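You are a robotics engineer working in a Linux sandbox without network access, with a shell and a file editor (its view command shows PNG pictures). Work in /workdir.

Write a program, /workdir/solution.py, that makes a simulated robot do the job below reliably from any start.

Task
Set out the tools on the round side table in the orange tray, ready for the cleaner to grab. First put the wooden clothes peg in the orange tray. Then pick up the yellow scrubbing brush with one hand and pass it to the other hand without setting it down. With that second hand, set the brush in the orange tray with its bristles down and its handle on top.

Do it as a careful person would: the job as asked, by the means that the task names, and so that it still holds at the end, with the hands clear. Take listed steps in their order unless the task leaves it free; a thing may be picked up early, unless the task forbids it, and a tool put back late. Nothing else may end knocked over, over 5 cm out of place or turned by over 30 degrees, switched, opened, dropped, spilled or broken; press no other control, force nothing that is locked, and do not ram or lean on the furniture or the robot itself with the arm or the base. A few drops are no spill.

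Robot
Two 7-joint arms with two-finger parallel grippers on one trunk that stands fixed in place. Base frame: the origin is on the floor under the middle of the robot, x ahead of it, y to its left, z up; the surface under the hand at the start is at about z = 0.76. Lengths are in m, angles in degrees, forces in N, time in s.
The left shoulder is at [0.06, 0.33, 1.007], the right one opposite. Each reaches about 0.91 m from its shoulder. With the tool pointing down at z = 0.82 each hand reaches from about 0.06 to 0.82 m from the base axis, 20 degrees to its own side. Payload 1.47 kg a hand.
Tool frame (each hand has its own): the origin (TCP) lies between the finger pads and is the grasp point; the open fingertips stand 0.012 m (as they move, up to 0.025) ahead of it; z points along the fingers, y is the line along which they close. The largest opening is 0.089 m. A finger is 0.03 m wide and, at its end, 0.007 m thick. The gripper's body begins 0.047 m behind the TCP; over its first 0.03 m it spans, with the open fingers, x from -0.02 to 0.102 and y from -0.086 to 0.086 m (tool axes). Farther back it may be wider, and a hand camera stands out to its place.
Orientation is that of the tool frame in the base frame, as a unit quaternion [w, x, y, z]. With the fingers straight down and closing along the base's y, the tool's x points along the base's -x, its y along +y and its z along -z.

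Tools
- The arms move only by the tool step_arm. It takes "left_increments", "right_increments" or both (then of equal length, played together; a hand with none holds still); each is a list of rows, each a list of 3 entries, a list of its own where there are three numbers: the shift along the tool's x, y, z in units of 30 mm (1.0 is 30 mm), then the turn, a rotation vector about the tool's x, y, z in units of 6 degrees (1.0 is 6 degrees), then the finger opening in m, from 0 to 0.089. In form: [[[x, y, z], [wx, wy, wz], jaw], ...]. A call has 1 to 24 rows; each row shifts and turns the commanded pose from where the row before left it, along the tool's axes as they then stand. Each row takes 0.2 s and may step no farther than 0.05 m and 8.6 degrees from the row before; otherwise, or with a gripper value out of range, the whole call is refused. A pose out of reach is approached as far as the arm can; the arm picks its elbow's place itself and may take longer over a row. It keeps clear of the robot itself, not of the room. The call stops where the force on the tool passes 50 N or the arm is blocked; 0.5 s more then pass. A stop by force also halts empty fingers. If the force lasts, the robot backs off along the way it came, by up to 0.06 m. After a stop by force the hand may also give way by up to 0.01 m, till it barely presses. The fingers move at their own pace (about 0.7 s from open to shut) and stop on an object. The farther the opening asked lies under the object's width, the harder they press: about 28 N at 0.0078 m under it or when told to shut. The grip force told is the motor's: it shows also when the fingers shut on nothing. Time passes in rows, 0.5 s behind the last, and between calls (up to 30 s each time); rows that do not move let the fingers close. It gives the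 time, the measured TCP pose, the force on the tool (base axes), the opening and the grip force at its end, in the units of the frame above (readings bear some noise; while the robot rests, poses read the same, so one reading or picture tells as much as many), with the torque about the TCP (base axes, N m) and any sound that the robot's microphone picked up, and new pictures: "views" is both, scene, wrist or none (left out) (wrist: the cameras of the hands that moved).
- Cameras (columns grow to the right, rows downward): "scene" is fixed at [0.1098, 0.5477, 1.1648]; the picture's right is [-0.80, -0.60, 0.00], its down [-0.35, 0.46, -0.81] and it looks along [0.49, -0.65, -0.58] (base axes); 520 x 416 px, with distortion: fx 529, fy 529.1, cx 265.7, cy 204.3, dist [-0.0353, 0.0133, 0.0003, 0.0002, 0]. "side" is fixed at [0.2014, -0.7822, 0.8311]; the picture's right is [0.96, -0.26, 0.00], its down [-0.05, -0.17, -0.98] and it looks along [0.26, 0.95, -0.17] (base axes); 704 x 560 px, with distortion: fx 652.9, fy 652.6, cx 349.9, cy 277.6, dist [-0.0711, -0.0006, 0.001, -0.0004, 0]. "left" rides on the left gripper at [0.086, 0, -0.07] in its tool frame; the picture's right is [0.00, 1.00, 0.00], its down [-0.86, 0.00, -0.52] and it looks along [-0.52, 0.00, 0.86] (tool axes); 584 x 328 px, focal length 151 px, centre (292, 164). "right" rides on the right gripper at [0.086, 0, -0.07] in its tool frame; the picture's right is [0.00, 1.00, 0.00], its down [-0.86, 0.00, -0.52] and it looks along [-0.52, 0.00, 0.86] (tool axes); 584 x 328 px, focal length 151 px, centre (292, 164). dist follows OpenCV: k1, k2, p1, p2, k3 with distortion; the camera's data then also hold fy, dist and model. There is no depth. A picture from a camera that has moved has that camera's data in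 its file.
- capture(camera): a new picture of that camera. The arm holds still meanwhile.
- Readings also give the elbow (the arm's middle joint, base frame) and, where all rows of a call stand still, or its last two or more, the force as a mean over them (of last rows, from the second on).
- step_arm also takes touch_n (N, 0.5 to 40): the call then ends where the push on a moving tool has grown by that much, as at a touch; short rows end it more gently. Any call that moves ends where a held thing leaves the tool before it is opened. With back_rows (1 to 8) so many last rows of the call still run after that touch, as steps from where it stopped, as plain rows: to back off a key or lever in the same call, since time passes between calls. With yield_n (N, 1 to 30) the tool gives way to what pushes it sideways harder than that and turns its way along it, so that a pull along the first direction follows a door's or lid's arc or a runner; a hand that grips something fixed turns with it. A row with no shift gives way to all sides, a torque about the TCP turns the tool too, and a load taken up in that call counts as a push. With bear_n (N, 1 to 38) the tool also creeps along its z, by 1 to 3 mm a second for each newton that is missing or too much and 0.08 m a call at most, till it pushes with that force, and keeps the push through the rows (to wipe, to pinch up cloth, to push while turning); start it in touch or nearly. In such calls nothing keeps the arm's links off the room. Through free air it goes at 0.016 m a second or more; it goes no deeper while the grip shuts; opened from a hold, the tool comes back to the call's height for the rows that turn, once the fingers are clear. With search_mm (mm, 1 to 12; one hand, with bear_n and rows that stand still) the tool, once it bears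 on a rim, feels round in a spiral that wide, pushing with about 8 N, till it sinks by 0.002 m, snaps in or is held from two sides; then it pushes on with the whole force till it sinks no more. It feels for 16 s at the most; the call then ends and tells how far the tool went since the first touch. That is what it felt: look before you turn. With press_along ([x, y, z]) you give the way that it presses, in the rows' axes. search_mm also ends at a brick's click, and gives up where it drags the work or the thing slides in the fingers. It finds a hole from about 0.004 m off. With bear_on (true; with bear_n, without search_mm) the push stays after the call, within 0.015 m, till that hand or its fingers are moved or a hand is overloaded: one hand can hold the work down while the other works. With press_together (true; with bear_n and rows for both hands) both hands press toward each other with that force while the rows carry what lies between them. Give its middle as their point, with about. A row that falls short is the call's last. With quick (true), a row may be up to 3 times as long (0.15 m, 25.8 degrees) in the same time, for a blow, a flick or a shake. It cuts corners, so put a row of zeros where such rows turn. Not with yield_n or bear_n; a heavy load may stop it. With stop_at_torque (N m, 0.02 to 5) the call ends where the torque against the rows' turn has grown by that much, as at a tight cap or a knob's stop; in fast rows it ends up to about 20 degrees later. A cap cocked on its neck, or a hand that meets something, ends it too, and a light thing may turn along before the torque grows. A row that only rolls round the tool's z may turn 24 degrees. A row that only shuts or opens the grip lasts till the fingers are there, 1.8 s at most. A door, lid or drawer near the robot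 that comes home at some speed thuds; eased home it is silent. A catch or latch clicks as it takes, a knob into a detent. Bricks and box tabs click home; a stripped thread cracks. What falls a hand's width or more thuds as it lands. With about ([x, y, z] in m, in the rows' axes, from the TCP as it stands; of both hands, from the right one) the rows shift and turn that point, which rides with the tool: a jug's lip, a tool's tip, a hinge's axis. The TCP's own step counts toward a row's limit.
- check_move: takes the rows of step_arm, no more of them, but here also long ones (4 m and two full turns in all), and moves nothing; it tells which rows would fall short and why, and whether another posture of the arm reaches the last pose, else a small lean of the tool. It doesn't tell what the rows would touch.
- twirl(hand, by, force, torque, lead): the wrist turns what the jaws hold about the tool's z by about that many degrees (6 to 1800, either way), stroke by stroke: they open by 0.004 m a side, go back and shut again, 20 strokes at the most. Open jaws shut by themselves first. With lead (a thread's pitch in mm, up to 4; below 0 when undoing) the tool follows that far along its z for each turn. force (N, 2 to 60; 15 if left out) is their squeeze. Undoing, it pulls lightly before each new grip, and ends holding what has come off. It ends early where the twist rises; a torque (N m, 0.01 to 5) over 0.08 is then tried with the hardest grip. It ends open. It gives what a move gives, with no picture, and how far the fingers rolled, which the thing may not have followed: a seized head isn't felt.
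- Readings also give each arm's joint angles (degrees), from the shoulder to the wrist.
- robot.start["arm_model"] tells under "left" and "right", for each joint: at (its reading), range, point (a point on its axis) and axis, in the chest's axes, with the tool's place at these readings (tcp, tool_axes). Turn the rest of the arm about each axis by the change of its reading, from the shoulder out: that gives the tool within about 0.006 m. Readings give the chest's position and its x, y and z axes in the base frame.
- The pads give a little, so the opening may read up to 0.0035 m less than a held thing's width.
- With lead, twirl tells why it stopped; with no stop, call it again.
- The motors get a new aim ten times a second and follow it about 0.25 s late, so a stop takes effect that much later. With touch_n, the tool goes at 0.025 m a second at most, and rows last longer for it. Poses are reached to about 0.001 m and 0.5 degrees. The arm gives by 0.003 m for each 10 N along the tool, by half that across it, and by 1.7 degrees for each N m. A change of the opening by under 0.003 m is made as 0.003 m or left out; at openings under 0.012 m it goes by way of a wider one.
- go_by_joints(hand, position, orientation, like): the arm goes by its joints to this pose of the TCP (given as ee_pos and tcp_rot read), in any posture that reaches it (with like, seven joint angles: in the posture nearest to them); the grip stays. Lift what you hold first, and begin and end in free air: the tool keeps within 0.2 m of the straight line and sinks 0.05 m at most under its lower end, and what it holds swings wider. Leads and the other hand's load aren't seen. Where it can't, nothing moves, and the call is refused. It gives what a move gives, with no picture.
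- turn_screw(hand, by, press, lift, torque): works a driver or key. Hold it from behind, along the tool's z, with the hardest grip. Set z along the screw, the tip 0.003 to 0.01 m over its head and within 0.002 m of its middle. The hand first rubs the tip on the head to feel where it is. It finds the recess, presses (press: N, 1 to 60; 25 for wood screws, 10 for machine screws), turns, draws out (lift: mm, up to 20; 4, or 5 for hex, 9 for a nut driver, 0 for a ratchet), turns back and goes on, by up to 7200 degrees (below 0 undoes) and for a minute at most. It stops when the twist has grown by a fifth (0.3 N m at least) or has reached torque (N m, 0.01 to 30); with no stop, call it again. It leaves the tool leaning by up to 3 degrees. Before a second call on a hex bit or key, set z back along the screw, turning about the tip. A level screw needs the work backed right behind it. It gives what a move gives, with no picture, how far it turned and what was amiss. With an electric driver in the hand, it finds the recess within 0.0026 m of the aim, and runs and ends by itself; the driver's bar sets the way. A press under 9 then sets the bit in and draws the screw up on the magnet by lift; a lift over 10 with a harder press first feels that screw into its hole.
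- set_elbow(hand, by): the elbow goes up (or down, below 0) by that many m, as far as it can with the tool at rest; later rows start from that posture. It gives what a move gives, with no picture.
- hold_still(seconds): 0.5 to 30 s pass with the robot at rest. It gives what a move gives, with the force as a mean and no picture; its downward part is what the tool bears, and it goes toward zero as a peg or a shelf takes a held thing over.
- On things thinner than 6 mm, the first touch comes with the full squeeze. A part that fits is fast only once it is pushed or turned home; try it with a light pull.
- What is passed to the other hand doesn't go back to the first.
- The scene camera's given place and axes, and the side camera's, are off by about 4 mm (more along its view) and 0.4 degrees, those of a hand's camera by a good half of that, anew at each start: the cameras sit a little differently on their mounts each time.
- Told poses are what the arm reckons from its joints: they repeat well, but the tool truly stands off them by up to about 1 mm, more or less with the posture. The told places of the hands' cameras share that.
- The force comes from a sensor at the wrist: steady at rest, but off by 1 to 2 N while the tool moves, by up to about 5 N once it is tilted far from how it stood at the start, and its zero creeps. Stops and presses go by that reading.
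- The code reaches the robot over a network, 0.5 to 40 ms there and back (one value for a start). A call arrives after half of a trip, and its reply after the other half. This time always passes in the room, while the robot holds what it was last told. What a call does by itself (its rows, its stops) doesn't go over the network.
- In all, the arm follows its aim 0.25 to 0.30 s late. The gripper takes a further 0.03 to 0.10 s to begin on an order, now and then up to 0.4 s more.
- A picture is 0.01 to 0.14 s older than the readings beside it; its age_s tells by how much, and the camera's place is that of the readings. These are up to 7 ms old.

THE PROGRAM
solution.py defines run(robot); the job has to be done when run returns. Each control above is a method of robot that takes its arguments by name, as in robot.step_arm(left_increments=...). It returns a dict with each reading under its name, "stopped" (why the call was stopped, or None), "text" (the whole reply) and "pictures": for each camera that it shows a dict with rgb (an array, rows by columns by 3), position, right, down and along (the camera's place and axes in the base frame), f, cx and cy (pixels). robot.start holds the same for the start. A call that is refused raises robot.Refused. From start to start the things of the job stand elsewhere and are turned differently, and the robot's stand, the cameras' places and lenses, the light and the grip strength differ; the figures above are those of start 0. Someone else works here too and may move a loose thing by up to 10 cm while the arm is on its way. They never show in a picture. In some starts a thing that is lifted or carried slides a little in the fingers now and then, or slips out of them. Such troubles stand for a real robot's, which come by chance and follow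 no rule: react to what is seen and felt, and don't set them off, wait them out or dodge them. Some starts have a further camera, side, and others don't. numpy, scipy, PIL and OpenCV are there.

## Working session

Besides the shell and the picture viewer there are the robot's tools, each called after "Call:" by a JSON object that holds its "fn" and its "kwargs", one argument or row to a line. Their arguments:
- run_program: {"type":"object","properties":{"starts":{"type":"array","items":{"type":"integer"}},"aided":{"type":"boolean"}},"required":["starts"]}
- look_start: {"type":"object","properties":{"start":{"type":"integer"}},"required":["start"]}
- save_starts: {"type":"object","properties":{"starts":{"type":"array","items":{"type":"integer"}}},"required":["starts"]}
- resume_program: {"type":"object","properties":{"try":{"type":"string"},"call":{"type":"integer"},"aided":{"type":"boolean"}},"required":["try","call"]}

Start 0 reads:
t: 0.0
left_ee_pos: [0.5678, 0.297, 0.8296]
left_tcp_rot: [0.0, 0.0, 1.0, 0.0]
left_wrist_force: [0.0, 0.0, 0.0]
left_moment: [0.0, 0.0, 0.0]
left_grip_width: 0.0888
left_grasp_force: 0.1
left_joint angles: [-33.4, 22.8, 39.3, 117.7, -19.9, 46.1, -162.3]
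left_elbow: [0.2041, 0.385, 1.2611]
right_ee_pos: [0.5794, -0.2732, 0.8141]
right_tcp_rot: [-0.001, 0.003, 1.0, 0.002]
right_wrist_force: [0.0, 0.0, 0.0]
right_moment: [0.0, 0.0, 0.0]
right_grip_width: 0.0888
right_grasp_force: 0.0
right_joint angles: [-48.4, 40.4, 61.6, 112.7, -44.1, 54.6, -144.2]
right_elbow: [0.233, -0.4561, 1.214]
chest position: [-0.0001, 0.0, 1.0071]
chest axes: [[1.0, 0.0004, 0.0], [-0.0004, 1.0, 0.0], [0.0, 0.0, 1.0]]
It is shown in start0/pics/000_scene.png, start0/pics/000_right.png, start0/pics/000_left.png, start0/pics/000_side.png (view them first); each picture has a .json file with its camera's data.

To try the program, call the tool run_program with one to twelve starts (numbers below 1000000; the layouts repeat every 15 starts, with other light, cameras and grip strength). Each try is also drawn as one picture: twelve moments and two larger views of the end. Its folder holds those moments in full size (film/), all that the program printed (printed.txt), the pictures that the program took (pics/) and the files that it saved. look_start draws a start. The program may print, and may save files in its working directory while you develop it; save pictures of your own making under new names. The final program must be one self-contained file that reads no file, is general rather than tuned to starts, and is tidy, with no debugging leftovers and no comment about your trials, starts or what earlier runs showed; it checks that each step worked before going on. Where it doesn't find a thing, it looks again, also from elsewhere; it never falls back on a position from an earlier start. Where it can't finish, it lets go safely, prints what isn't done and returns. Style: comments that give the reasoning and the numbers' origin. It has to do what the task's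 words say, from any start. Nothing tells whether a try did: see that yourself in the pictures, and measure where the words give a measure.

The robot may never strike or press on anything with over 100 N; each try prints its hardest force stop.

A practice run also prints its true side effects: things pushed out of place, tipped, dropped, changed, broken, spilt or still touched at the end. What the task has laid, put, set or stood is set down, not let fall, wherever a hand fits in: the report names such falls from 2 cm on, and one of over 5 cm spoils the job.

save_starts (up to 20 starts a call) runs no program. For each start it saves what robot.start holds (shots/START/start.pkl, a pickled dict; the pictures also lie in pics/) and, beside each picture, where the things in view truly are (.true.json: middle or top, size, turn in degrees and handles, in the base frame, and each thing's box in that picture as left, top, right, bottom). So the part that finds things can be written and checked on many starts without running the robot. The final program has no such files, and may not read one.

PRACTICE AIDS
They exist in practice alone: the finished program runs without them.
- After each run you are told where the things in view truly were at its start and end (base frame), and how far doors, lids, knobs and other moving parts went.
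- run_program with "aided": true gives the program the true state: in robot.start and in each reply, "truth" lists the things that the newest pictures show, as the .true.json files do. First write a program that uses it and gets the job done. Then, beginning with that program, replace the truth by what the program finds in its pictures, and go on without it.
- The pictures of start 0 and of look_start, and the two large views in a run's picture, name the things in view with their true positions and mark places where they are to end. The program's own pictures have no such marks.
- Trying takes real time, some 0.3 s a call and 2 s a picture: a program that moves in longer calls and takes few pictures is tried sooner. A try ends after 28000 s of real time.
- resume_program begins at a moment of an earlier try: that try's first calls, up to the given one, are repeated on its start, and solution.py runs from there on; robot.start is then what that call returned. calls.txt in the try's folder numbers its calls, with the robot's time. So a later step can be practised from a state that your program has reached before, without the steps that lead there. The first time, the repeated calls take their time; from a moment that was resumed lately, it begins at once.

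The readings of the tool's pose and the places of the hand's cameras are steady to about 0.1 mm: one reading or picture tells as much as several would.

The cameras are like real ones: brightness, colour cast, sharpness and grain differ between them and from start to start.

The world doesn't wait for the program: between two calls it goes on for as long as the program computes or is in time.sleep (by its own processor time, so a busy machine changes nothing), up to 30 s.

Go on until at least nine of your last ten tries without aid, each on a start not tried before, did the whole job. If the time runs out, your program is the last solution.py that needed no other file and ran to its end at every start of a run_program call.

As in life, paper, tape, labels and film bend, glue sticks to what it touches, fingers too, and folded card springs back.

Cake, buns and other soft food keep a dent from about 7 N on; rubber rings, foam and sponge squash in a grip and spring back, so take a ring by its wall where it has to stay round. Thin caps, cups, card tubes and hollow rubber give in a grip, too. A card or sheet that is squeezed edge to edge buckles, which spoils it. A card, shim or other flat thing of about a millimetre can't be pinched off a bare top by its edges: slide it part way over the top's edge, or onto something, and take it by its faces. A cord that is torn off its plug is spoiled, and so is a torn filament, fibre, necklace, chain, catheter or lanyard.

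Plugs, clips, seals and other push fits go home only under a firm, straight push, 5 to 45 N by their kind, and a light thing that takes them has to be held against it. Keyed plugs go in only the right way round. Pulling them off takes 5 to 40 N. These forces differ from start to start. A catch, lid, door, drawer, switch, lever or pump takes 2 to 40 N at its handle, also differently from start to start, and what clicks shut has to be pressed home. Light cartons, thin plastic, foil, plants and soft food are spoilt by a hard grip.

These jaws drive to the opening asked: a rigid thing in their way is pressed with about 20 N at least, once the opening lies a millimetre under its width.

```bash
cd /workdir; ls -laR . | head -50; cat start0/pics/*.json; nproc; python3 -c "import cv2,scipy,numpy;print(cv2.__version__,scipy.__version__,numpy.__version__)"; pip list 2>/dev/null
```

```text
.:
total 16
drwxr-xr-x  4 agent agent 4096 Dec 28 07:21 .
drwxr-xr-x 22 root  root  4096 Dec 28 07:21 ..
drwxr-xr-x  2 agent agent 4096 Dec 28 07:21 pics
drwxr-xr-x  3 agent agent 4096 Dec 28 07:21 start0

./pics:
total 8
drwxr-xr-x 2 agent agent 4096 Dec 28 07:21 .
drwxr-xr-x 4 agent agent 4096 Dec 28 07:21 ..

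./start0:
total 12
drwxr-xr-x 3 agent agent 4096 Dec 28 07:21 .
drwxr-xr-x 4 agent agent 4096 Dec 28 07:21 ..
drwxr-xr-x 2 agent agent 4096 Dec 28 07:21 pics

./start0/pics:
total 1216
drwxr-xr-x 2 agent agent   4096 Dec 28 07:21 .
drwxr-xr-x 3 agent agent   4096 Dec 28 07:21 ..
-rw-r--r-- 1 agent agent    194 Jan  1  1970 000_left.json
-rw-r--r-- 1 agent agent 257373 Jan  1  1970 000_left.png
-rw-r--r-- 1 agent agent    197 Jan  1  1970 000_right.json
-rw-r--r-- 1 agent agent 247354 Jan  1  1970 000_right.png
-rw-r--r-- 1 agent agent    275 Jan  1  1970 000_scene.json
-rw-r--r-- 1 agent agent 243927 Jan  1  1970 000_scene.png
-rw-r--r-- 1 agent agent    276 Jan  1  1970 000_side.json
-rw-r--r-- 1 agent agent 465460 Jan  1  1970 000_side.png
{"position": [0.4827, 0.2957, 0.8992], "right": [0.0002, 1.0, -0.0013], "down": [0.8554, 0.0005, 0.518], "along": [0.518, -0.0012, -0.8554], "f": 150.6, "cx": 292.0, "cy": 164.0, "age_s": 0.111}{"position": [0.4939, -0.2726, 0.8847], "right": [0.0062, 1.0, 0.0019], "down": [0.8565, -0.0063, 0.5162], "along": [0.5162, -0.0015, -0.8565], "f": 150.6, "cx": 292.0, "cy": 164.0, "age_s": 0.091}{"position": [0.1098, 0.5477, 1.1648], "right": [-0.8009, -0.5988, 0.0], "down": [-0.347, 0.4641, -0.815], "along": [0.4881, -0.6527, -0.5794], "f": 529.0, "cx": 265.7, "cy": 204.3, "fy": 529.1, "dist": [-0.0353, 0.0133, 0.0003, 0.0002, 0], "model": "radial", "age_s": 0.104}{"position": [0.2014, -0.7822, 0.8311], "right": [0.9648, -0.2631, 0.0], "down": [-0.0459, -0.1684, -0.9846], "along": [0.2591, 0.95, -0.1746], "f": 652.9, "cx": 349.9, "cy": 277.6, "fy": 652.6, "dist": [-0.0711, -0.0006, 0.001, -0.0004, 0], "model": "radial", "age_s": 0.112}2
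4.12.0 1.16.1 2.3.5
```

View /workdir/start0/pics/000_scene.png

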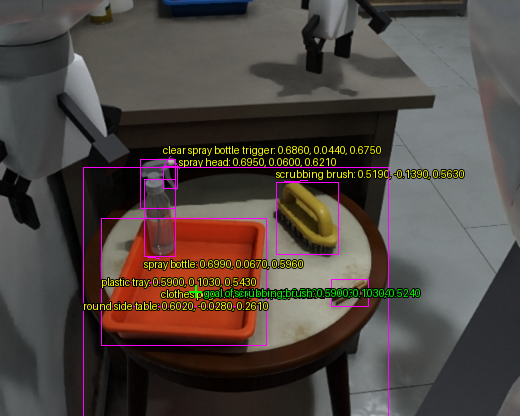

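View /workdir/start0/pics/000_right.png

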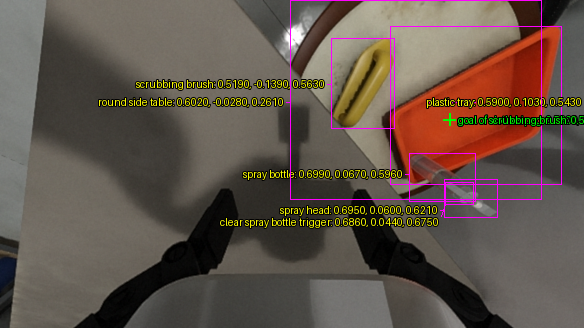

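View /workdir/start0/pics/000_left.png

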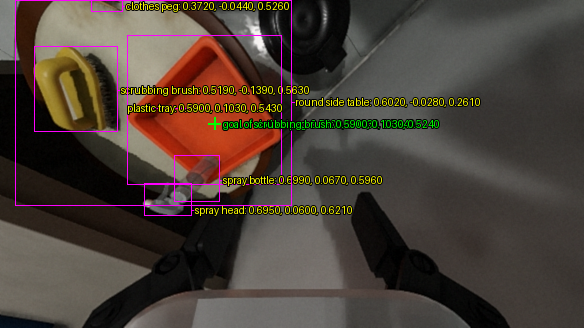

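View /workdir/start0/pics/000_side.png

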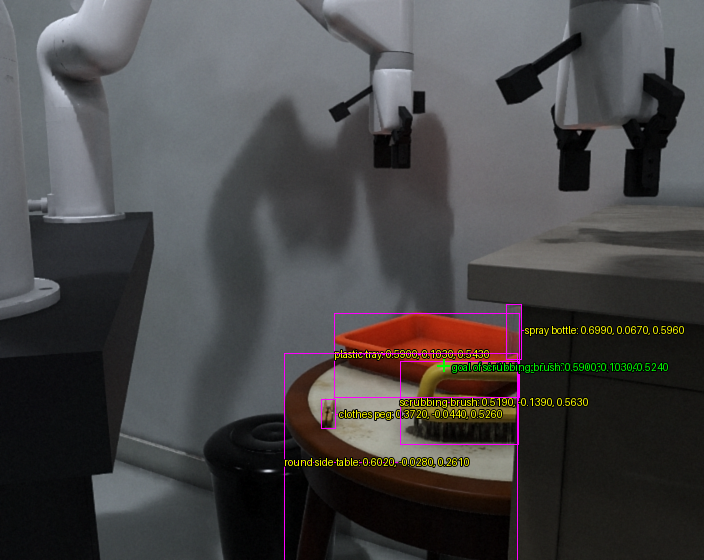

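Call:
{"fn": "save_starts", "kwargs": {
  "starts": [0,1,2,3,4,5,6,7,8,9,10,11,12,13,14,15,16,17,18,19]
}}

```text
shots/0: start.pkl, pics/000_scene.true.json, pics/000_right.true.json, pics/000_left.true.json, pics/000_side.true.json
shots/1: start.pkl, pics/000_scene.true.json, pics/000_right.true.json, pics/000_left.true.json, pics/000_side.true.json
shots/2: start.pkl, pics/000_scene.true.json, pics/000_right.true.json, pics/000_left.true.json, pics/000_side.true.json
shots/3: start.pkl, pics/000_scene.true.json, pics/000_right.true.json, pics/000_left.true.json, pics/000_side.true.json
shots/4: start.pkl, pics/000_scene.true.json, pics/000_right.true.json, pics/000_left.true.json, pics/000_side.true.json
shots/5: start.pkl, pics/000_scene.true.json, pics/000_right.true.json, pics/000_left.true.json, pics/000_side.true.json
shots/6: start.pkl, pics/000_scene.true.json, pics/000_right.true.json, pics/000_left.true.json, pics/000_side.true.json
shots/7: start.pkl, pics/000_scene.true.json, pics/000_right.true.json, pics/000_left.true.json, pics/000_side.true.json
shots/8: start.pkl, pics/000_scene.true.json, pics/000_right.true.json, pics/000_left.true.json, pics/000_side.true.json
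shots/9: start.pkl, pics/000_scene.true.json, pics/000_right.true.json, pics/000_left.true.json, pics/000_side.true.json
shots/10: start.pkl, pics/000_scene.true.json, pics/000_right.true.json, pics/000_left.true.json, pics/000_side.true.json
shots/11: start.pkl, pics/000_scene.true.json, pics/000_right.true.json, pics/000_left.true.json, pics/000_side.true.json
shots/12: start.pkl, pics/000_scene.true.json, pics/000_right.true.json, pics/000_left.true.json, pics/000_side.true.json
shots/13: start.pkl, pics/000_scene.true.json, pics/000_right.true.json, pics/000_left.true.json, pics/000_side.true.json
shots/14: start.pkl, pics/000_scene.true.json, pics/000_right.true.json, pics/000_left.true.json, pics/000_side.true.json
shots/15: start.pkl, pics/000_scene.true.json, pics/000_right.true.json, pics/000_left.true.json, pics/000_side.true.json
shots/16: start.pkl, pics/000_scene.true.json, pics/000_right.true.json, pics/000_left.true.json, pics/000_side.true.json
shots/17: start.pkl, pics/000_scene.true.json, pics/000_right.true.json, pics/000_left.true.json, pics/000_side.true.json
shots/18: start.pkl, pics/000_scene.true.json, pics/000_right.true.json, pics/000_left.true.json, pics/000_side.true.json
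shots/19: start.pkl, pics/000_scene.true.json, pics/000_right.true.json, pics/000_left.true.json, pics/000_side.true.json
```

```bash
cd /workdir; ls shots/0 shots/0/pics shots/1/pics; cat shots/0/pics/000_scene.true.json; echo; python3 -c "
import pickle
s=pickle.load(open('shots/0/start.pkl','rb'))
for k,v in s.items():
    if k=='pictures':
        for c,p in v.items(): print(c,{a:(b if a!='rgb' else b.shape) for a,b in p.items()})
    else: print(k,repr(v))
"
```

```text
shots/0:
pics
start.pkl

shots/0/pics:
000_left.json
000_left.png
000_left.true.json
000_right.json
000_right.png
000_right.true.json
000_scene.json
000_scene.png
000_scene.true.json
000_side.json
000_side.png
000_side.true.json

shots/1/pics:
000_left.json
000_left.png
000_left.true.json
000_right.json
000_right.png
000_right.true.json
000_scene.json
000_scene.png
000_scene.true.json
000_side.json
000_side.png
000_side.true.json
{"time_s": 0.0, "things": [{"name": "clothes peg", "centre": [0.372, -0.044, 0.526], "size": [0.072, 0.012, 0.01], "yaw": -107.0, "tilt": 0, "foot_top_z": [0.521, 0.531], "box": [331, 279, 368, 306]}, {"name": "orange tray", "top": [0.59, 0.103, 0.524], "size": [0.226, 0.184], "yaw": -57.0}, {"name": "scrubbing brush", "centre": [0.519, -0.139, 0.563], "size": [0.163, 0.063, 0.084], "yaw": 158.0, "tilt": 0, "foot_top_z": [0.521, 0.605], "handles": [[0.527, -0.142, 0.596]], "box": [276, 182, 338, 254]}, {"name": "spray head", "centre": [0.695, 0.06, 0.621], "size": [0.057, 0.03, 0.177], "yaw": 62.0, "tilt": 0, "foot_top_z": [0.532, 0.709], "box": [140, 159, 175, 208]}, {"name": "clear spray bottle trigger", "centre": [0.686, 0.044, 0.675], "handles": [[0.684, 0.04, 0.667]], "moves": "turns", "axis": [0.88, -0.47, 0.0], "pivot": [0.689, 0.049, 0.695], "now": -0.0, "shut_open":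 [0.0, 20.0], "box": [163, 166, 177, 188]}, {"name": "plastic tray", "centre": [0.59, 0.103, 0.543], "size": [0.27, 0.228, 0.045], "yaw": -57.0, "tilt": 0, "foot_top_z": [0.521, 0.566], "box": [101, 218, 266, 345]}, {"name": "spray bottle", "centre": [0.699, 0.067, 0.596], "size": [0.043, 0.043, 0.145], "yaw": 62.0, "tilt": 0, "foot_top_z": [0.524, 0.669], "box": [144, 179, 175, 256]}, {"name": "round side table", "centre": [0.602, -0.028, 0.261], "size": [0.558, 0.558, 0.521], "yaw": -45.0, "tilt": 0, "foot_top_z": [0.0, 0.521], "box": [83, 167, 388, 420]}]}
stopped None
text 't: 0.0\nleft_ee_pos: [0.5678, 0.297, 0.8296]\nleft_tcp_rot: [0.0, 0.0, 1.0, 0.0]\nleft_wrist_force: [0.0, 0.0, 0.0]\nleft_moment: [0.0, 0.0, 0.0]\nleft_grip_width: 0.0888\nleft_grasp_force: 0.1\nleft_joint angles: [-33.4, 22.8, 39.3, 117.7, -19.9, 46.1, -162.3]\nleft_elbow: [0.2041, 0.385, 1.2611]\nright_ee_pos: [0.5794, -0.2732, 0.8141]\nright_tcp_rot: [-0.001, 0.003, 1.0, 0.002]\nright_wrist_force: [0.0, 0.0, 0.0]\nright_moment: [0.0, 0.0, 0.0]\nright_grip_width: 0.0888\nright_grasp_force: 0.0\nright_joint angles: [-48.4, 40.4, 61.6, 112.7, -44.1, 54.6, -144.2]\nright_elbow: [0.233, -0.4561, 1.214]\nchest position: [-0.0001, 0.0, 1.0071]\nchest axes: [[1.0, 0.0004, 0.0], [-0.0004, 1.0, 0.0], [0.0, 0.0, 1.0]]'
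t 0.0
left_ee_pos [0.5678, 0.297, 0.8296]
left_tcp_rot [0.0, 0.0, 1.0, 0.0]
left_wrist_force [0.0, 0.0, 0.0]
left_moment [0.0, 0.0, 0.0]
left_grip_width 0.0888
left_grasp_force 0.1
left_joint angles [-33.4, 22.8, 39.3, 117.7, -19.9, 46.1, -162.3]
left_elbow [0.2041, 0.385, 1.2611]
right_ee_pos [0.5794, -0.2732, 0.8141]
right_tcp_rot [-0.001, 0.003, 1.0, 0.002]
right_wrist_force [0.0, 0.0, 0.0]
right_moment [0.0, 0.0, 0.0]
right_grip_width 0.0888
right_grasp_force 0.0
right_joint angles [-48.4, 40.4, 61.6, 112.7, -44.1, 54.6, -144.2]
right_elbow [0.233, -0.4561, 1.214]
chest position [-0.0001, 0.0, 1.0071]
chest axes [[1.0, 0.0004, 0.0], [-0.0004, 1.0, 0.0], [0.0, 0.0, 1.0]]
scene {'position': array([0.1098, 0.5477, 1.1648]), 'right': array([-0.8009, -0.5988,  0.    ]), 'down': array([-0.347 ,  0.4641, -0.815 ]), 'along': array([ 0.4881, -0.6527, -0.5794]), 'f': 529.0, 'cx': 265.7, 'cy': 204.3, 'fy': 529.1, 'dist': array([-0.0353,  0.0133,  0.0003,  0.0002,  0.    ]), 'model': 'radial', 'age_s': 0.104, 'rgb': (416, 520, 3)}
right {'position': array([ 0.4939, -0.2726,  0.8847]), 'right': array([0.0062, 1.    , 0.0019]), 'down': array([ 0.8565, -0.0063,  0.5162]), 'along': array([ 0.5162, -0.0015, -0.8565]), 'f': 150.6, 'cx': 292.0, 'cy': 164.0, 'age_s': 0.091, 'rgb': (328, 584, 3)}
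left {'position': array([0.4827, 0.2957, 0.8992]), 'right': array([ 2.0e-04,  1.0e+00, -1.3e-03]), 'down': array([8.554e-01, 5.000e-04, 5.180e-01]), 'along': array([ 0.518 , -0.0012, -0.8554]), 'f': 150.6, 'cx': 292.0, 'cy': 164.0, 'age_s': 0.111, 'rgb': (328, 584, 3)}
side {'position': array([ 0.2014, -0.7822,  0.8311]), 'right': array([ 0.9648, -0.2631,  0.    ]), 'down': array([-0.0459, -0.1684, -0.9846]), 'along': array([ 0.2591,  0.95  , -0.1746]), 'f': 652.9, 'cx': 349.9, 'cy': 277.6, 'fy': 652.6, 'dist': array([-0.0711, -0.0006,  0.001 , -0.0004,  0.    ]), 'model': 'radial', 'age_s': 0.112, 'rgb': (560, 704, 3)}
arm_model {'left': {'at': [-33.38, 22.77, 39.27, 117.67, -19.88, 46.09, -162.31], 'range': [[-175.0, 175.0], [-116.0, 118.0], [-175.0, 175.0], [-3.0, 181.0], [-175.0, 175.0], [-95.0, 178.0], [-175.0, 175.0]], 'point': [[0.06, 0.33, 0.0], [0.06, 0.33, 0.0], [0.1547, 0.3924, 0.2702], [0.2043, 0.3853, 0.2544], [0.4955, 0.3199, 0.0694], [0.4955, 0.3199, 0.0694], [0.5679, 0.2968, -0.0276]], 'axis': [[0.0, 0.0, -1.0], [-0.5502, 0.835, 0.0], [-0.3232, -0.2129, -0.9221], [0.0614, 0.9676, -0.245], [-0.6862, 0.2191, 0.6936], [0.3042, 0.9526, 0.0], [0.0001, 0.0, 1.0]], 'slides': [False, False, False, False, False, False, False], 'tcp': [0.5678, 0.2968, -0.1774], 'tool_axes': [[-1.0, 0.0004, 0.0001], [0.0004, 1.0, 0.0], [-0.0001, 0.0, -1.0]]}, 'right': {'at': [-48.42, 40.43, 61.55, 112.67, -44.06, 54.64, -144.19], 'range': [[-175.0, 175.0], [-116.0, 118.0], [-175.0, 175.0], [-3.0, 181.0], [-175.0, 175.0], [-95.0, 178.0], [-175.0, 175.0]], 'point': [[0.06, -0.33, 0.0], [0.06, -0.33, 0.0], [0.1861, -0.4721, 0.223], [0.2333, -0.4557, 0.2068], [0.518, -0.3184, 0.0539], [0.518, -0.3184, 0.0539], [0.5797, -0.2739, -0.0431]], 'axis': [[0.0, 0.0, 1.0], [0.748, 0.6636, 0.0],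 [0.4304, -0.4851, 0.7612], [-0.0878, 0.8168, 0.5702], [0.6631, 0.4751, -0.5784], [-0.5801, 0.8145, 0.0041], [-0.0021, 0.0035, -1.0]], 'slides': [False, False, False, False, False, False, False], 'tcp': [0.5794, -0.2734, -0.1929], 'tool_axes': [[-1.0, 0.0061, 0.0021], [0.0061, 1.0, 0.0035], [-0.0021, 0.0035, -1.0]]}}
```

```bash
cd /workdir; mkdir -p dev; cat > dev/mont.py <<'E'
import pickle,sys,cv2,numpy as np
cam=sys.argv[1]; out=sys.argv[2]; cols=int(sys.argv[3]); ids=[int(a) for a in sys.argv[4:]]
ims=[]
for i in ids:
    s=pickle.load(open(f'shots/{i}/start.pkl','rb'))
    if cam not in s['pictures']: continue
    im=np.ascontiguousarray(s['pictures'][cam]['rgb'][:,:,::-1])
    cv2.putText(im,str(i),(5,20),0,0.7,(0,255,0),2)
    ims.append(im)
H=max(i.shape[0] for i in ims);W=max(i.shape[1] for i in ims)
M=np.zeros((H*((len(ims)+cols-1)//cols),W*cols,3),np.uint8)
for k,im in enumerate(ims): M[k//cols*H:k//cols*H+im.shape[0],k%cols*W:k%cols*W+im.shape[1]]=im
cv2.imwrite(out,M)
E
python3 dev/mont.py scene dev/m1.png 3 0 1 2 3 4 5 6 7 8; python3 dev/mont.py scene dev/m2.png 3 9 10 11 12 13 14 15 16 17
```

```text
(no output)
```

View /workdir/dev/m1.png

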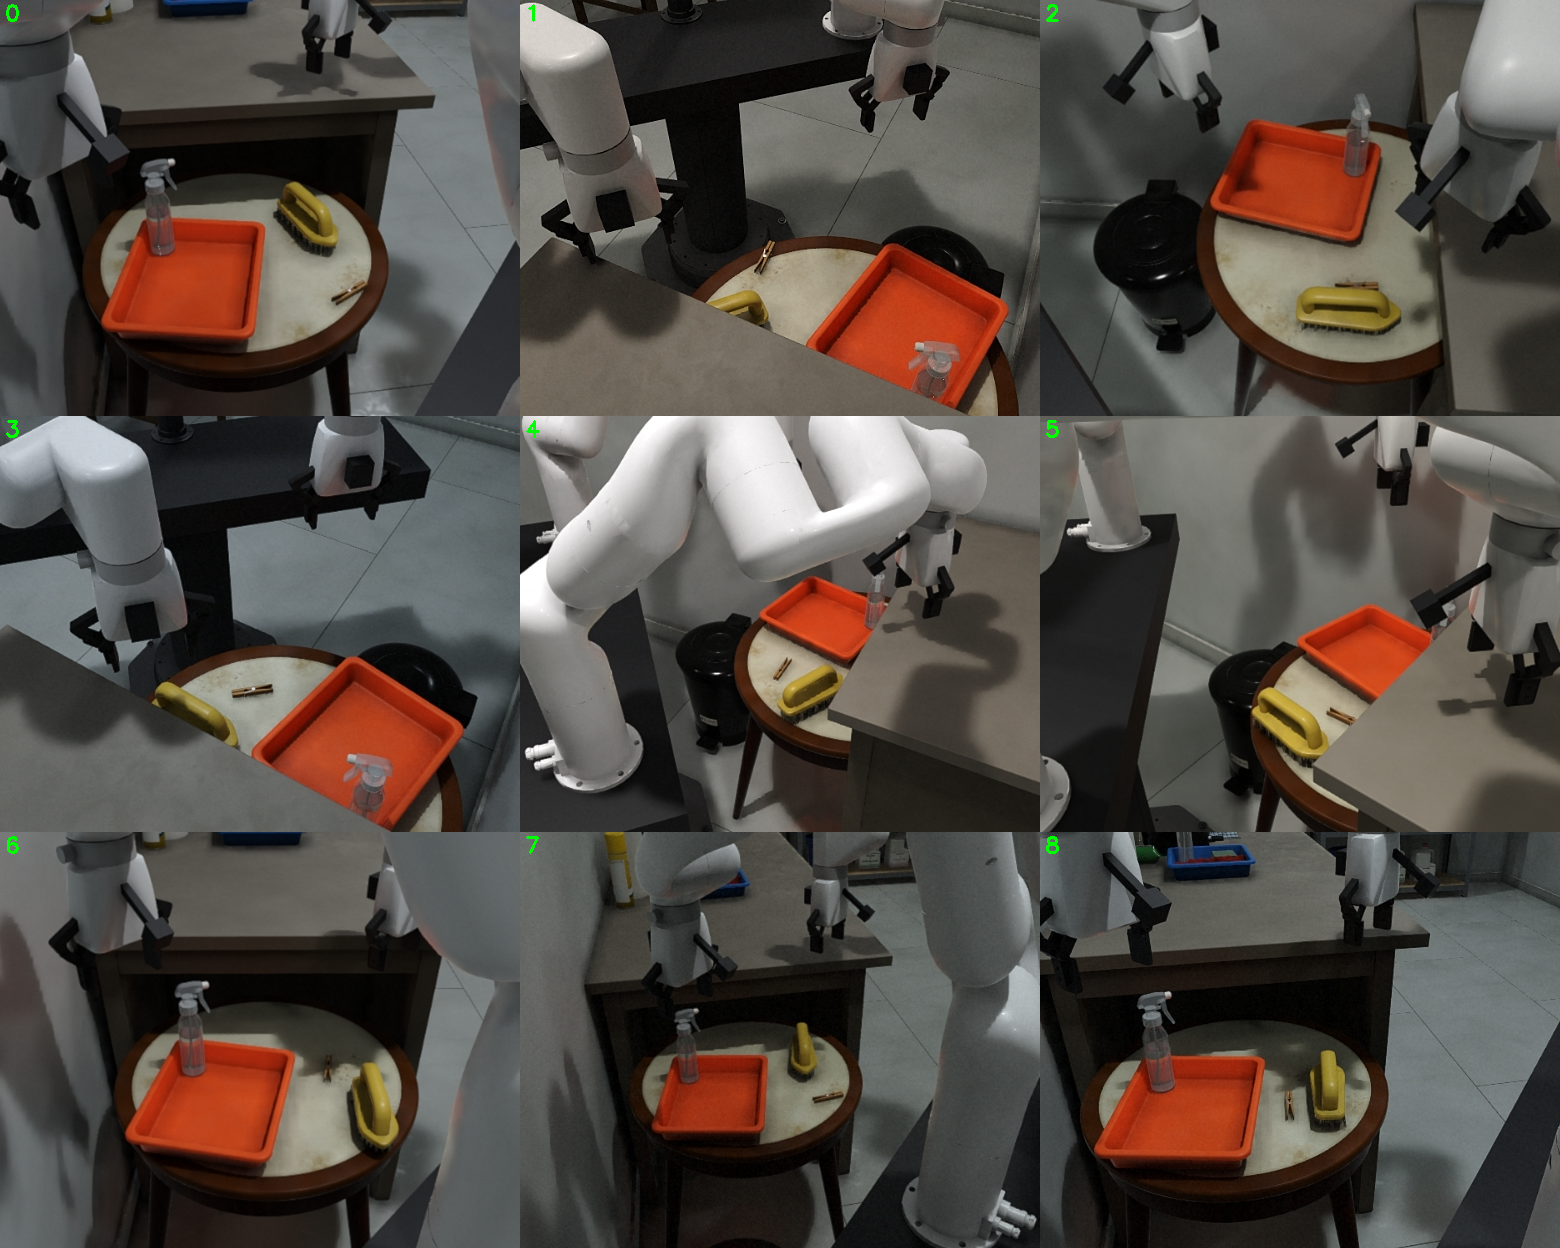

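View /workdir/dev/m2.png

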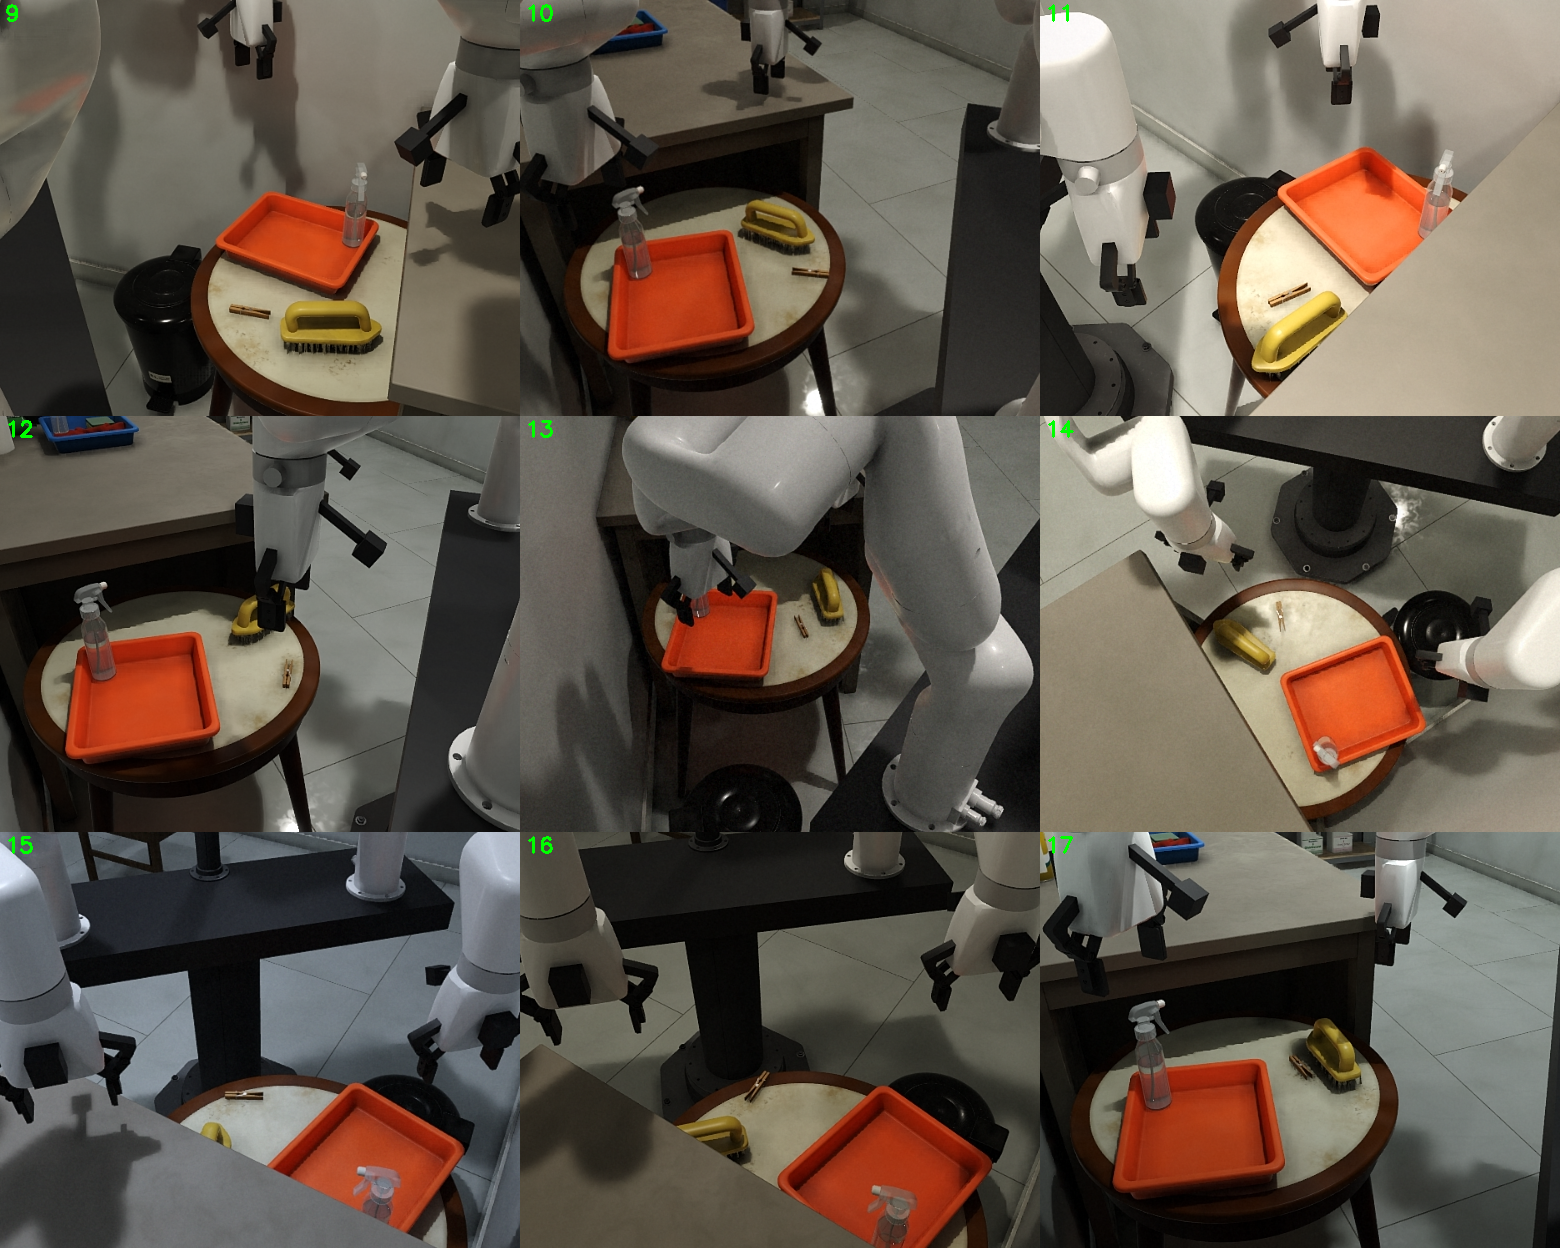

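```bash
cd /workdir; cat > dev/lst.py <<'E'
import pickle,json,glob,sys
for i in [int(a) for a in sys.argv[1:]]:
    s=pickle.load(open(f'shots/{i}/start.pkl','rb'))
    T={}
    for f in glob.glob(f'shots/{i}/pics/*.true.json'):
        for t in json.load(open(f))['things']: T[t['name']]=t
    print('==',i,list(s['pictures']),s['left_ee_pos'],s['right_ee_pos'],s['chest position'],s['pictures']['scene']['position'])
    for n,t in sorted(T.items()):
        if n in('orange tray','spray head','clear spray bottle trigger'): continue
        print('   ',n,t.get('centre',t.get('top')),t.get('size'),t.get('yaw'),t.get('tilt'),t.get('foot_top_z'),t.get('handles',''))
E
python3 dev/lst.py $(seq 0 16)
```

```text
== 0 ['scene', 'right', 'left', 'side'] [0.5678, 0.297, 0.8296] [0.5794, -0.2732, 0.8141] [-0.0001, 0.0, 1.0071] [0.1098 0.5477 1.1648]
    clothes peg [0.372, -0.044, 0.526] [0.072, 0.012, 0.01] -107.0 0 [0.521, 0.531] 
    plastic tray [0.59, 0.103, 0.543] [0.27, 0.228, 0.045] -57.0 0 [0.521, 0.566] 
    round side table [0.602, -0.028, 0.261] [0.558, 0.558, 0.521] -45.0 0 [0.0, 0.521] 
    scrubbing brush [0.519, -0.139, 0.563] [0.163, 0.063, 0.084] 158.0 0 [0.521, 0.605] [[0.527, -0.142, 0.596]]
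    spray bottle [0.699, 0.067, 0.596] [0.043, 0.043, 0.145] 62.0 0 [0.524, 0.669] 
== 1 ['scene', 'right', 'left', 'side'] [0.3855, 0.2581, 0.7553] [0.5273, -0.1961, 0.777] [0.0002, -0.0002, 1.0071] [ 1.0092 -0.1542  1.3114]
    clothes peg [0.424, 0.013, 0.526] [0.072, 0.012, 0.01] 140.0 0 [0.521, 0.531] 
    plastic tray [0.658, 0.176, 0.543] [0.27, 0.228, 0.045] -57.0 0 [0.521, 0.566] 
    round side table [0.671, 0.045, 0.261] [0.558, 0.558, 0.521] -45.0 0 [0.0, 0.521] 
    scrubbing brush [0.546, -0.105, 0.563] [0.163, 0.063, 0.084] -87.0 0 [0.521, 0.605] [[0.545, -0.096, 0.596]]
    spray bottle [0.767, 0.14, 0.596] [0.043, 0.043, 0.145] 62.0 0 [0.524, 0.669] 
== 2 ['scene', 'right', 'left', 'side'] [0.4769, 0.2065, 0.7792] [0.5737, -0.1969, 0.8418] [-0.0001, 0.0001, 1.0072] [ 0.2133 -0.3513  1.3267]
    clothes peg [0.559, -0.085, 0.526] [0.072, 0.012, 0.01] -39.0 0 [0.521, 0.531] 
    plastic tray [0.626, 0.137, 0.543] [0.27, 0.228, 0.045] -57.0 0 [0.521, 0.566] 
    round side table [0.639, 0.006, 0.261] [0.558, 0.558, 0.521] -45.0 0 [0.0, 0.521] 
    scrubbing brush [0.51, -0.114, 0.563] [0.163, 0.063, 0.084] -45.0 0 [0.521, 0.605] [[0.504, -0.107, 0.596]]
    spray bottle [0.735, 0.101, 0.596] [0.043, 0.043, 0.145] 62.0 0 [0.524, 0.669] 
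== 3 ['scene', 'right', 'left', 'side'] [0.328, 0.2142, 0.8] [0.5054, -0.1031, 0.7675] [0.0, 0.0001, 1.007] [ 0.9749 -0.0668  1.2974]
    clothes peg [0.429, 0.042, 0.526] [0.072, 0.012, 0.01] -94.0 0 [0.521, 0.531] 
    plastic tray [0.589, 0.175, 0.543] [0.27, 0.228, 0.045] -57.0 0 [0.521, 0.566] 
    round side table [0.602, 0.043, 0.261] [0.558, 0.558, 0.521] -45.0 0 [0.0, 0.521] 
    scrubbing brush [0.481, -0.064, 0.563] [0.163, 0.063, 0.084] 42.0 0 [0.521, 0.605] [[0.474, -0.071, 0.596]]
    spray bottle [0.698, 0.139, 0.596] [0.043, 0.043, 0.145] 62.0 0 [0.524, 0.669] 
== 4 ['scene', 'right', 'left', 'side'] [0.5184, 0.2462, 0.7828] [0.6234, -0.2248, 0.8257] [-0.0, -0.0001, 1.0072] [ 0.1589 -0.8815  1.3719]
    clothes peg [0.441, -0.02, 0.526] [0.072, 0.012, 0.01] -134.0 0 [0.521, 0.531] 
    plastic tray [0.597, 0.096, 0.543] [0.27, 0.228, 0.045] -57.0 0 [0.521, 0.566] 
    round side table [0.61, -0.036, 0.261] [0.558, 0.558, 0.521] -45.0 0 [0.0, 0.521] 
    scrubbing brush [0.469, -0.137, 0.563] [0.163, 0.063, 0.084] 19.0 0 [0.521, 0.605] [[0.46, -0.14, 0.596]]
    spray bottle [0.706, 0.059, 0.596] [0.043, 0.043, 0.145] 62.0 0 [0.524, 0.669] 
== 5 ['scene', 'right', 'left', 'side'] [0.5925, 0.2289, 0.8497] [0.5834, -0.2656, 0.8116] [-0.0001, 0.0002, 1.0071] [ 0.3117 -0.6934  1.1669]
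    clothes peg [0.466, -0.023, 0.526] [0.072, 0.012, 0.01] -44.0 0 [0.521, 0.531] 
    plastic tray [0.566, 0.128, 0.543] [0.27, 0.228, 0.045] -57.0 0 [0.521, 0.566] 
    round side table [0.578, -0.004, 0.261] [0.558, 0.558, 0.521] -45.0 0 [0.0, 0.521] 
    scrubbing brush [0.368, -0.063, 0.563] [0.163, 0.063, 0.084] -53.0 0 [0.521, 0.605] [[0.362, -0.055, 0.596]]
    spray bottle [0.675, 0.091, 0.596] [0.043, 0.043, 0.145] 62.0 0 [0.524, 0.669] 
== 6 ['scene', 'right', 'left', 'side'] [0.6075, 0.2421, 0.819] [0.4374, -0.1544, 0.765] [0.0001, -0.0002, 1.0069] [0.0331 0.5615 1.1677]
    clothes peg [0.499, -0.087, 0.526] [0.072, 0.012, 0.01] -53.0 0 [0.521, 0.531] 
    plastic tray [0.565, 0.128, 0.543] [0.27, 0.228, 0.045] -57.0 0 [0.521, 0.566] 
    round side table [0.578, -0.003, 0.261] [0.558, 0.558, 0.521] -45.0 0 [0.0, 0.521] 
    scrubbing brush [0.359, -0.029, 0.563] [0.163, 0.063, 0.084] 136.0 0 [0.521, 0.605] [[0.366, -0.036, 0.596]]
    spray bottle [0.674, 0.092, 0.596] [0.043, 0.043, 0.145] 62.0 0 [0.524, 0.669] 
== 7 ['scene', 'right', 'left', 'side'] [0.5742, 0.2419, 0.8561] [0.5524, -0.2083, 0.8152] [0.0001, -0.0001, 1.0071] [-0.0211  0.8346  1.2953]
    clothes peg [0.435, -0.026, 0.526] [0.072, 0.012, 0.01] -128.0 0 [0.521, 0.531] 
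    plastic tray [0.635, 0.129, 0.543] [0.27, 0.228, 0.045] -57.0 0 [0.521, 0.566] 
    round side table [0.648, -0.003, 0.261] [0.558, 0.558, 0.521] -45.0 0 [0.0, 0.521] 
    scrubbing brush [0.557, -0.115, 0.563] [0.163, 0.063, 0.084] 126.0 0 [0.521, 0.605] [[0.563, -0.123, 0.596]]
    spray bottle [0.744, 0.093, 0.596] [0.043, 0.043, 0.145] 62.0 0 [0.524, 0.669] 
== 8 ['scene', 'right', 'left', 'side'] [0.5941, 0.253, 0.8528] [0.4725, -0.1472, 0.8095] [0.0001, 0.0, 1.0069] [0.1004 0.5836 1.0756]
    clothes peg [0.529, 0.0, 0.526] [0.072, 0.012, 0.01] -52.0 0 [0.521, 0.531] 
    plastic tray [0.643, 0.12, 0.543] [0.27, 0.228, 0.045] -57.0 0 [0.521, 0.566] 
    round side table [0.656, -0.011, 0.261] [0.558, 0.558, 0.521] -45.0 0 [0.0, 0.521] 
    scrubbing brush [0.482, -0.05, 0.563] [0.163, 0.063, 0.084] -55.0 0 [0.521, 0.605] [[0.477, -0.043, 0.596]]
    spray bottle [0.752, 0.084, 0.596] [0.043, 0.043, 0.145] 62.0 0 [0.524, 0.669] 
== 9 ['scene', 'right', 'left', 'side'] [0.5855, 0.2964, 0.8519] [0.5929, -0.2429, 0.8434] [-0.0001, -0.0002, 1.0072] [ 0.1611 -0.5668  1.1393]
    clothes peg [0.421, -0.013, 0.526] [0.072, 0.012, 0.01] 139.0 0 [0.521, 0.531] 
    plastic tray [0.59, 0.103, 0.543] [0.27, 0.228, 0.045] -57.0 0 [0.521, 0.566] 
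    round side table [0.602, -0.028, 0.261] [0.558, 0.558, 0.521] -45.0 0 [0.0, 0.521] 
    scrubbing brush [0.51, -0.13, 0.563] [0.163, 0.063, 0.084] -27.0 0 [0.521, 0.605] [[0.501, -0.126, 0.596]]
    spray bottle [0.699, 0.067, 0.596] [0.043, 0.043, 0.145] 62.0 0 [0.524, 0.669] 
== 10 ['scene', 'right', 'left', 'side'] [0.6151, 0.2188, 0.8238] [0.5735, -0.3061, 0.7952] [-0.0002, 0.0001, 1.0071] [0.223  0.5899 1.1597]
    clothes peg [0.394, -0.046, 0.526] [0.072, 0.012, 0.01] -169.0 0 [0.521, 0.531] 
    plastic tray [0.594, 0.099, 0.543] [0.27, 0.228, 0.045] -57.0 0 [0.521, 0.566] 
    round side table [0.607, -0.032, 0.261] [0.558, 0.558, 0.521] -45.0 0 [0.0, 0.521] 
    scrubbing brush [0.488, -0.123, 0.563] [0.163, 0.063, 0.084] 173.0 0 [0.521, 0.605] [[0.497, -0.124, 0.596]]
    spray bottle [0.703, 0.063, 0.596] [0.043, 0.043, 0.145] 62.0 0 [0.524, 0.669] 
== 11 ['scene', 'right', 'left', 'side'] [0.6083, 0.1791, 0.7755] [0.3458, -0.183, 0.7732] [-0.0, 0.0, 1.007] [ 0.5136 -0.5873  1.2481]
    clothes peg [0.516, -0.059, 0.526] [0.072, 0.012, 0.01] -155.0 0 [0.521, 0.531] 
    plastic tray [0.664, 0.1, 0.543] [0.27, 0.228, 0.045] -57.0 0 [0.521, 0.566] 
    round side table [0.677, -0.032, 0.261] [0.558, 0.558, 0.521] -45.0 0 [0.0, 0.521] 
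    scrubbing brush [0.527, -0.152, 0.563] [0.163, 0.063, 0.084] -144.0 0 [0.521, 0.605] [[0.535, -0.146, 0.596]]
    spray bottle [0.773, 0.064, 0.596] [0.043, 0.043, 0.145] 62.0 0 [0.524, 0.669] 
== 12 ['scene', 'right', 'left', 'side'] [0.3323, 0.2074, 0.8099] [0.4303, -0.169, 0.7722] [-0.0001, 0.0001, 1.0071] [0.1793 0.6936 1.1262]
    clothes peg [0.382, 0.019, 0.526] [0.072, 0.012, 0.01] 103.0 0 [0.521, 0.531] 
    plastic tray [0.588, 0.176, 0.543] [0.27, 0.228, 0.045] -57.0 0 [0.521, 0.566] 
    round side table [0.601, 0.044, 0.261] [0.558, 0.558, 0.521] -45.0 0 [0.0, 0.521] 
    scrubbing brush [0.479, -0.107, 0.563] [0.163, 0.063, 0.084] 65.0 0 [0.521, 0.605] [[0.475, -0.115, 0.596]]
    spray bottle [0.697, 0.139, 0.596] [0.043, 0.043, 0.145] 62.0 0 [0.524, 0.669] 
== 13 ['scene', 'right', 'left', 'side'] [0.5201, 0.2721, 0.7988] [0.5268, -0.1502, 0.7546] [0.0, -0.0001, 1.0071] [-0.0031  0.7414  1.4206]
    clothes peg [0.515, -0.011, 0.526] [0.072, 0.012, 0.01] 144.0 0 [0.521, 0.531] 
    plastic tray [0.631, 0.133, 0.543] [0.27, 0.228, 0.045] -57.0 0 [0.521, 0.566] 
    round side table [0.643, 0.001, 0.261] [0.558, 0.558, 0.521] -45.0 0 [0.0, 0.521] 
    scrubbing brush [0.515, -0.119, 0.563] [0.163, 0.063, 0.084] -45.0 0 [0.521, 0.605] [[0.508, -0.112, 0.596]]
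    spray bottle [0.74, 0.097, 0.596] [0.043, 0.043, 0.145] 62.0 0 [0.524, 0.669] 
== 14 ['scene', 'right', 'left', 'side'] [0.5272, 0.2745, 0.7633] [0.4204, -0.1938, 0.7545] [-0.0001, -0.0, 1.007] [0.6134 0.0277 1.4828]
    clothes peg [0.47, -0.068, 0.526] [0.072, 0.012, 0.01] -159.0 0 [0.521, 0.531] 
    plastic tray [0.629, 0.135, 0.543] [0.27, 0.228, 0.045] -57.0 0 [0.521, 0.566] 
    round side table [0.642, 0.003, 0.261] [0.558, 0.558, 0.521] -45.0 0 [0.0, 0.521] 
    scrubbing brush [0.551, -0.137, 0.563] [0.163, 0.063, 0.084] -113.0 0 [0.521, 0.605] [[0.555, -0.128, 0.596]]
    spray bottle [0.738, 0.098, 0.596] [0.043, 0.043, 0.145] 62.0 0 [0.524, 0.669] 
== 15 ['scene', 'right', 'left', 'side'] [0.6085, 0.2012, 0.7814] [0.5704, -0.2924, 0.8218] [0.0001, 0.0, 1.007] [ 1.0201 -0.183   1.309 ]
    clothes peg [0.372, -0.044, 0.526] [0.072, 0.012, 0.01] -107.0 0 [0.521, 0.531] 
    plastic tray [0.59, 0.103, 0.543] [0.27, 0.228, 0.045] -57.0 0 [0.521, 0.566] 
    round side table [0.602, -0.028, 0.261] [0.558, 0.558, 0.521] -45.0 0 [0.0, 0.521] 
    scrubbing brush [0.519, -0.139, 0.563] [0.163, 0.063, 0.084] 158.0 0 [0.521, 0.605] [[0.527, -0.142, 0.596]]
    spray bottle [0.699, 0.067, 0.596] [0.043, 0.043, 0.145] 62.0 0 [0.524, 0.669] 
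== 16 ['scene', 'right', 'left', 'side'] [0.5705, 0.2913, 0.8345] [0.5431, -0.1929, 0.847] [0.0, 0.0001, 1.0071] [ 1.0473 -0.0599  1.3144]
    clothes peg [0.424, 0.013, 0.526] [0.072, 0.012, 0.01] 140.0 0 [0.521, 0.531] 
    plastic tray [0.658, 0.176, 0.543] [0.27, 0.228, 0.045] -57.0 0 [0.521, 0.566] 
    scrubbing brush [0.546, -0.105, 0.563] [0.163, 0.063, 0.084] -87.0 0 [0.521, 0.605] [[0.545, -0.096, 0.596]]
    spray bottle [0.767, 0.14, 0.596] [0.043, 0.043, 0.145] 62.0 0 [0.524, 0.669] 
```

```bash
cd /workdir; python3 dev/mont.py right dev/m1.png 3 0 1 2 3 4 5 6 7 8 9 10 11;  python3 dev/mont.py left dev/m2.png 3 0 1 2 3 4 5 6 7 8 9 10 11; python3 dev/mont.py side dev/m3.png 3 0 1 2 3 4 5 6 7 8
```

```text
(no output)
```

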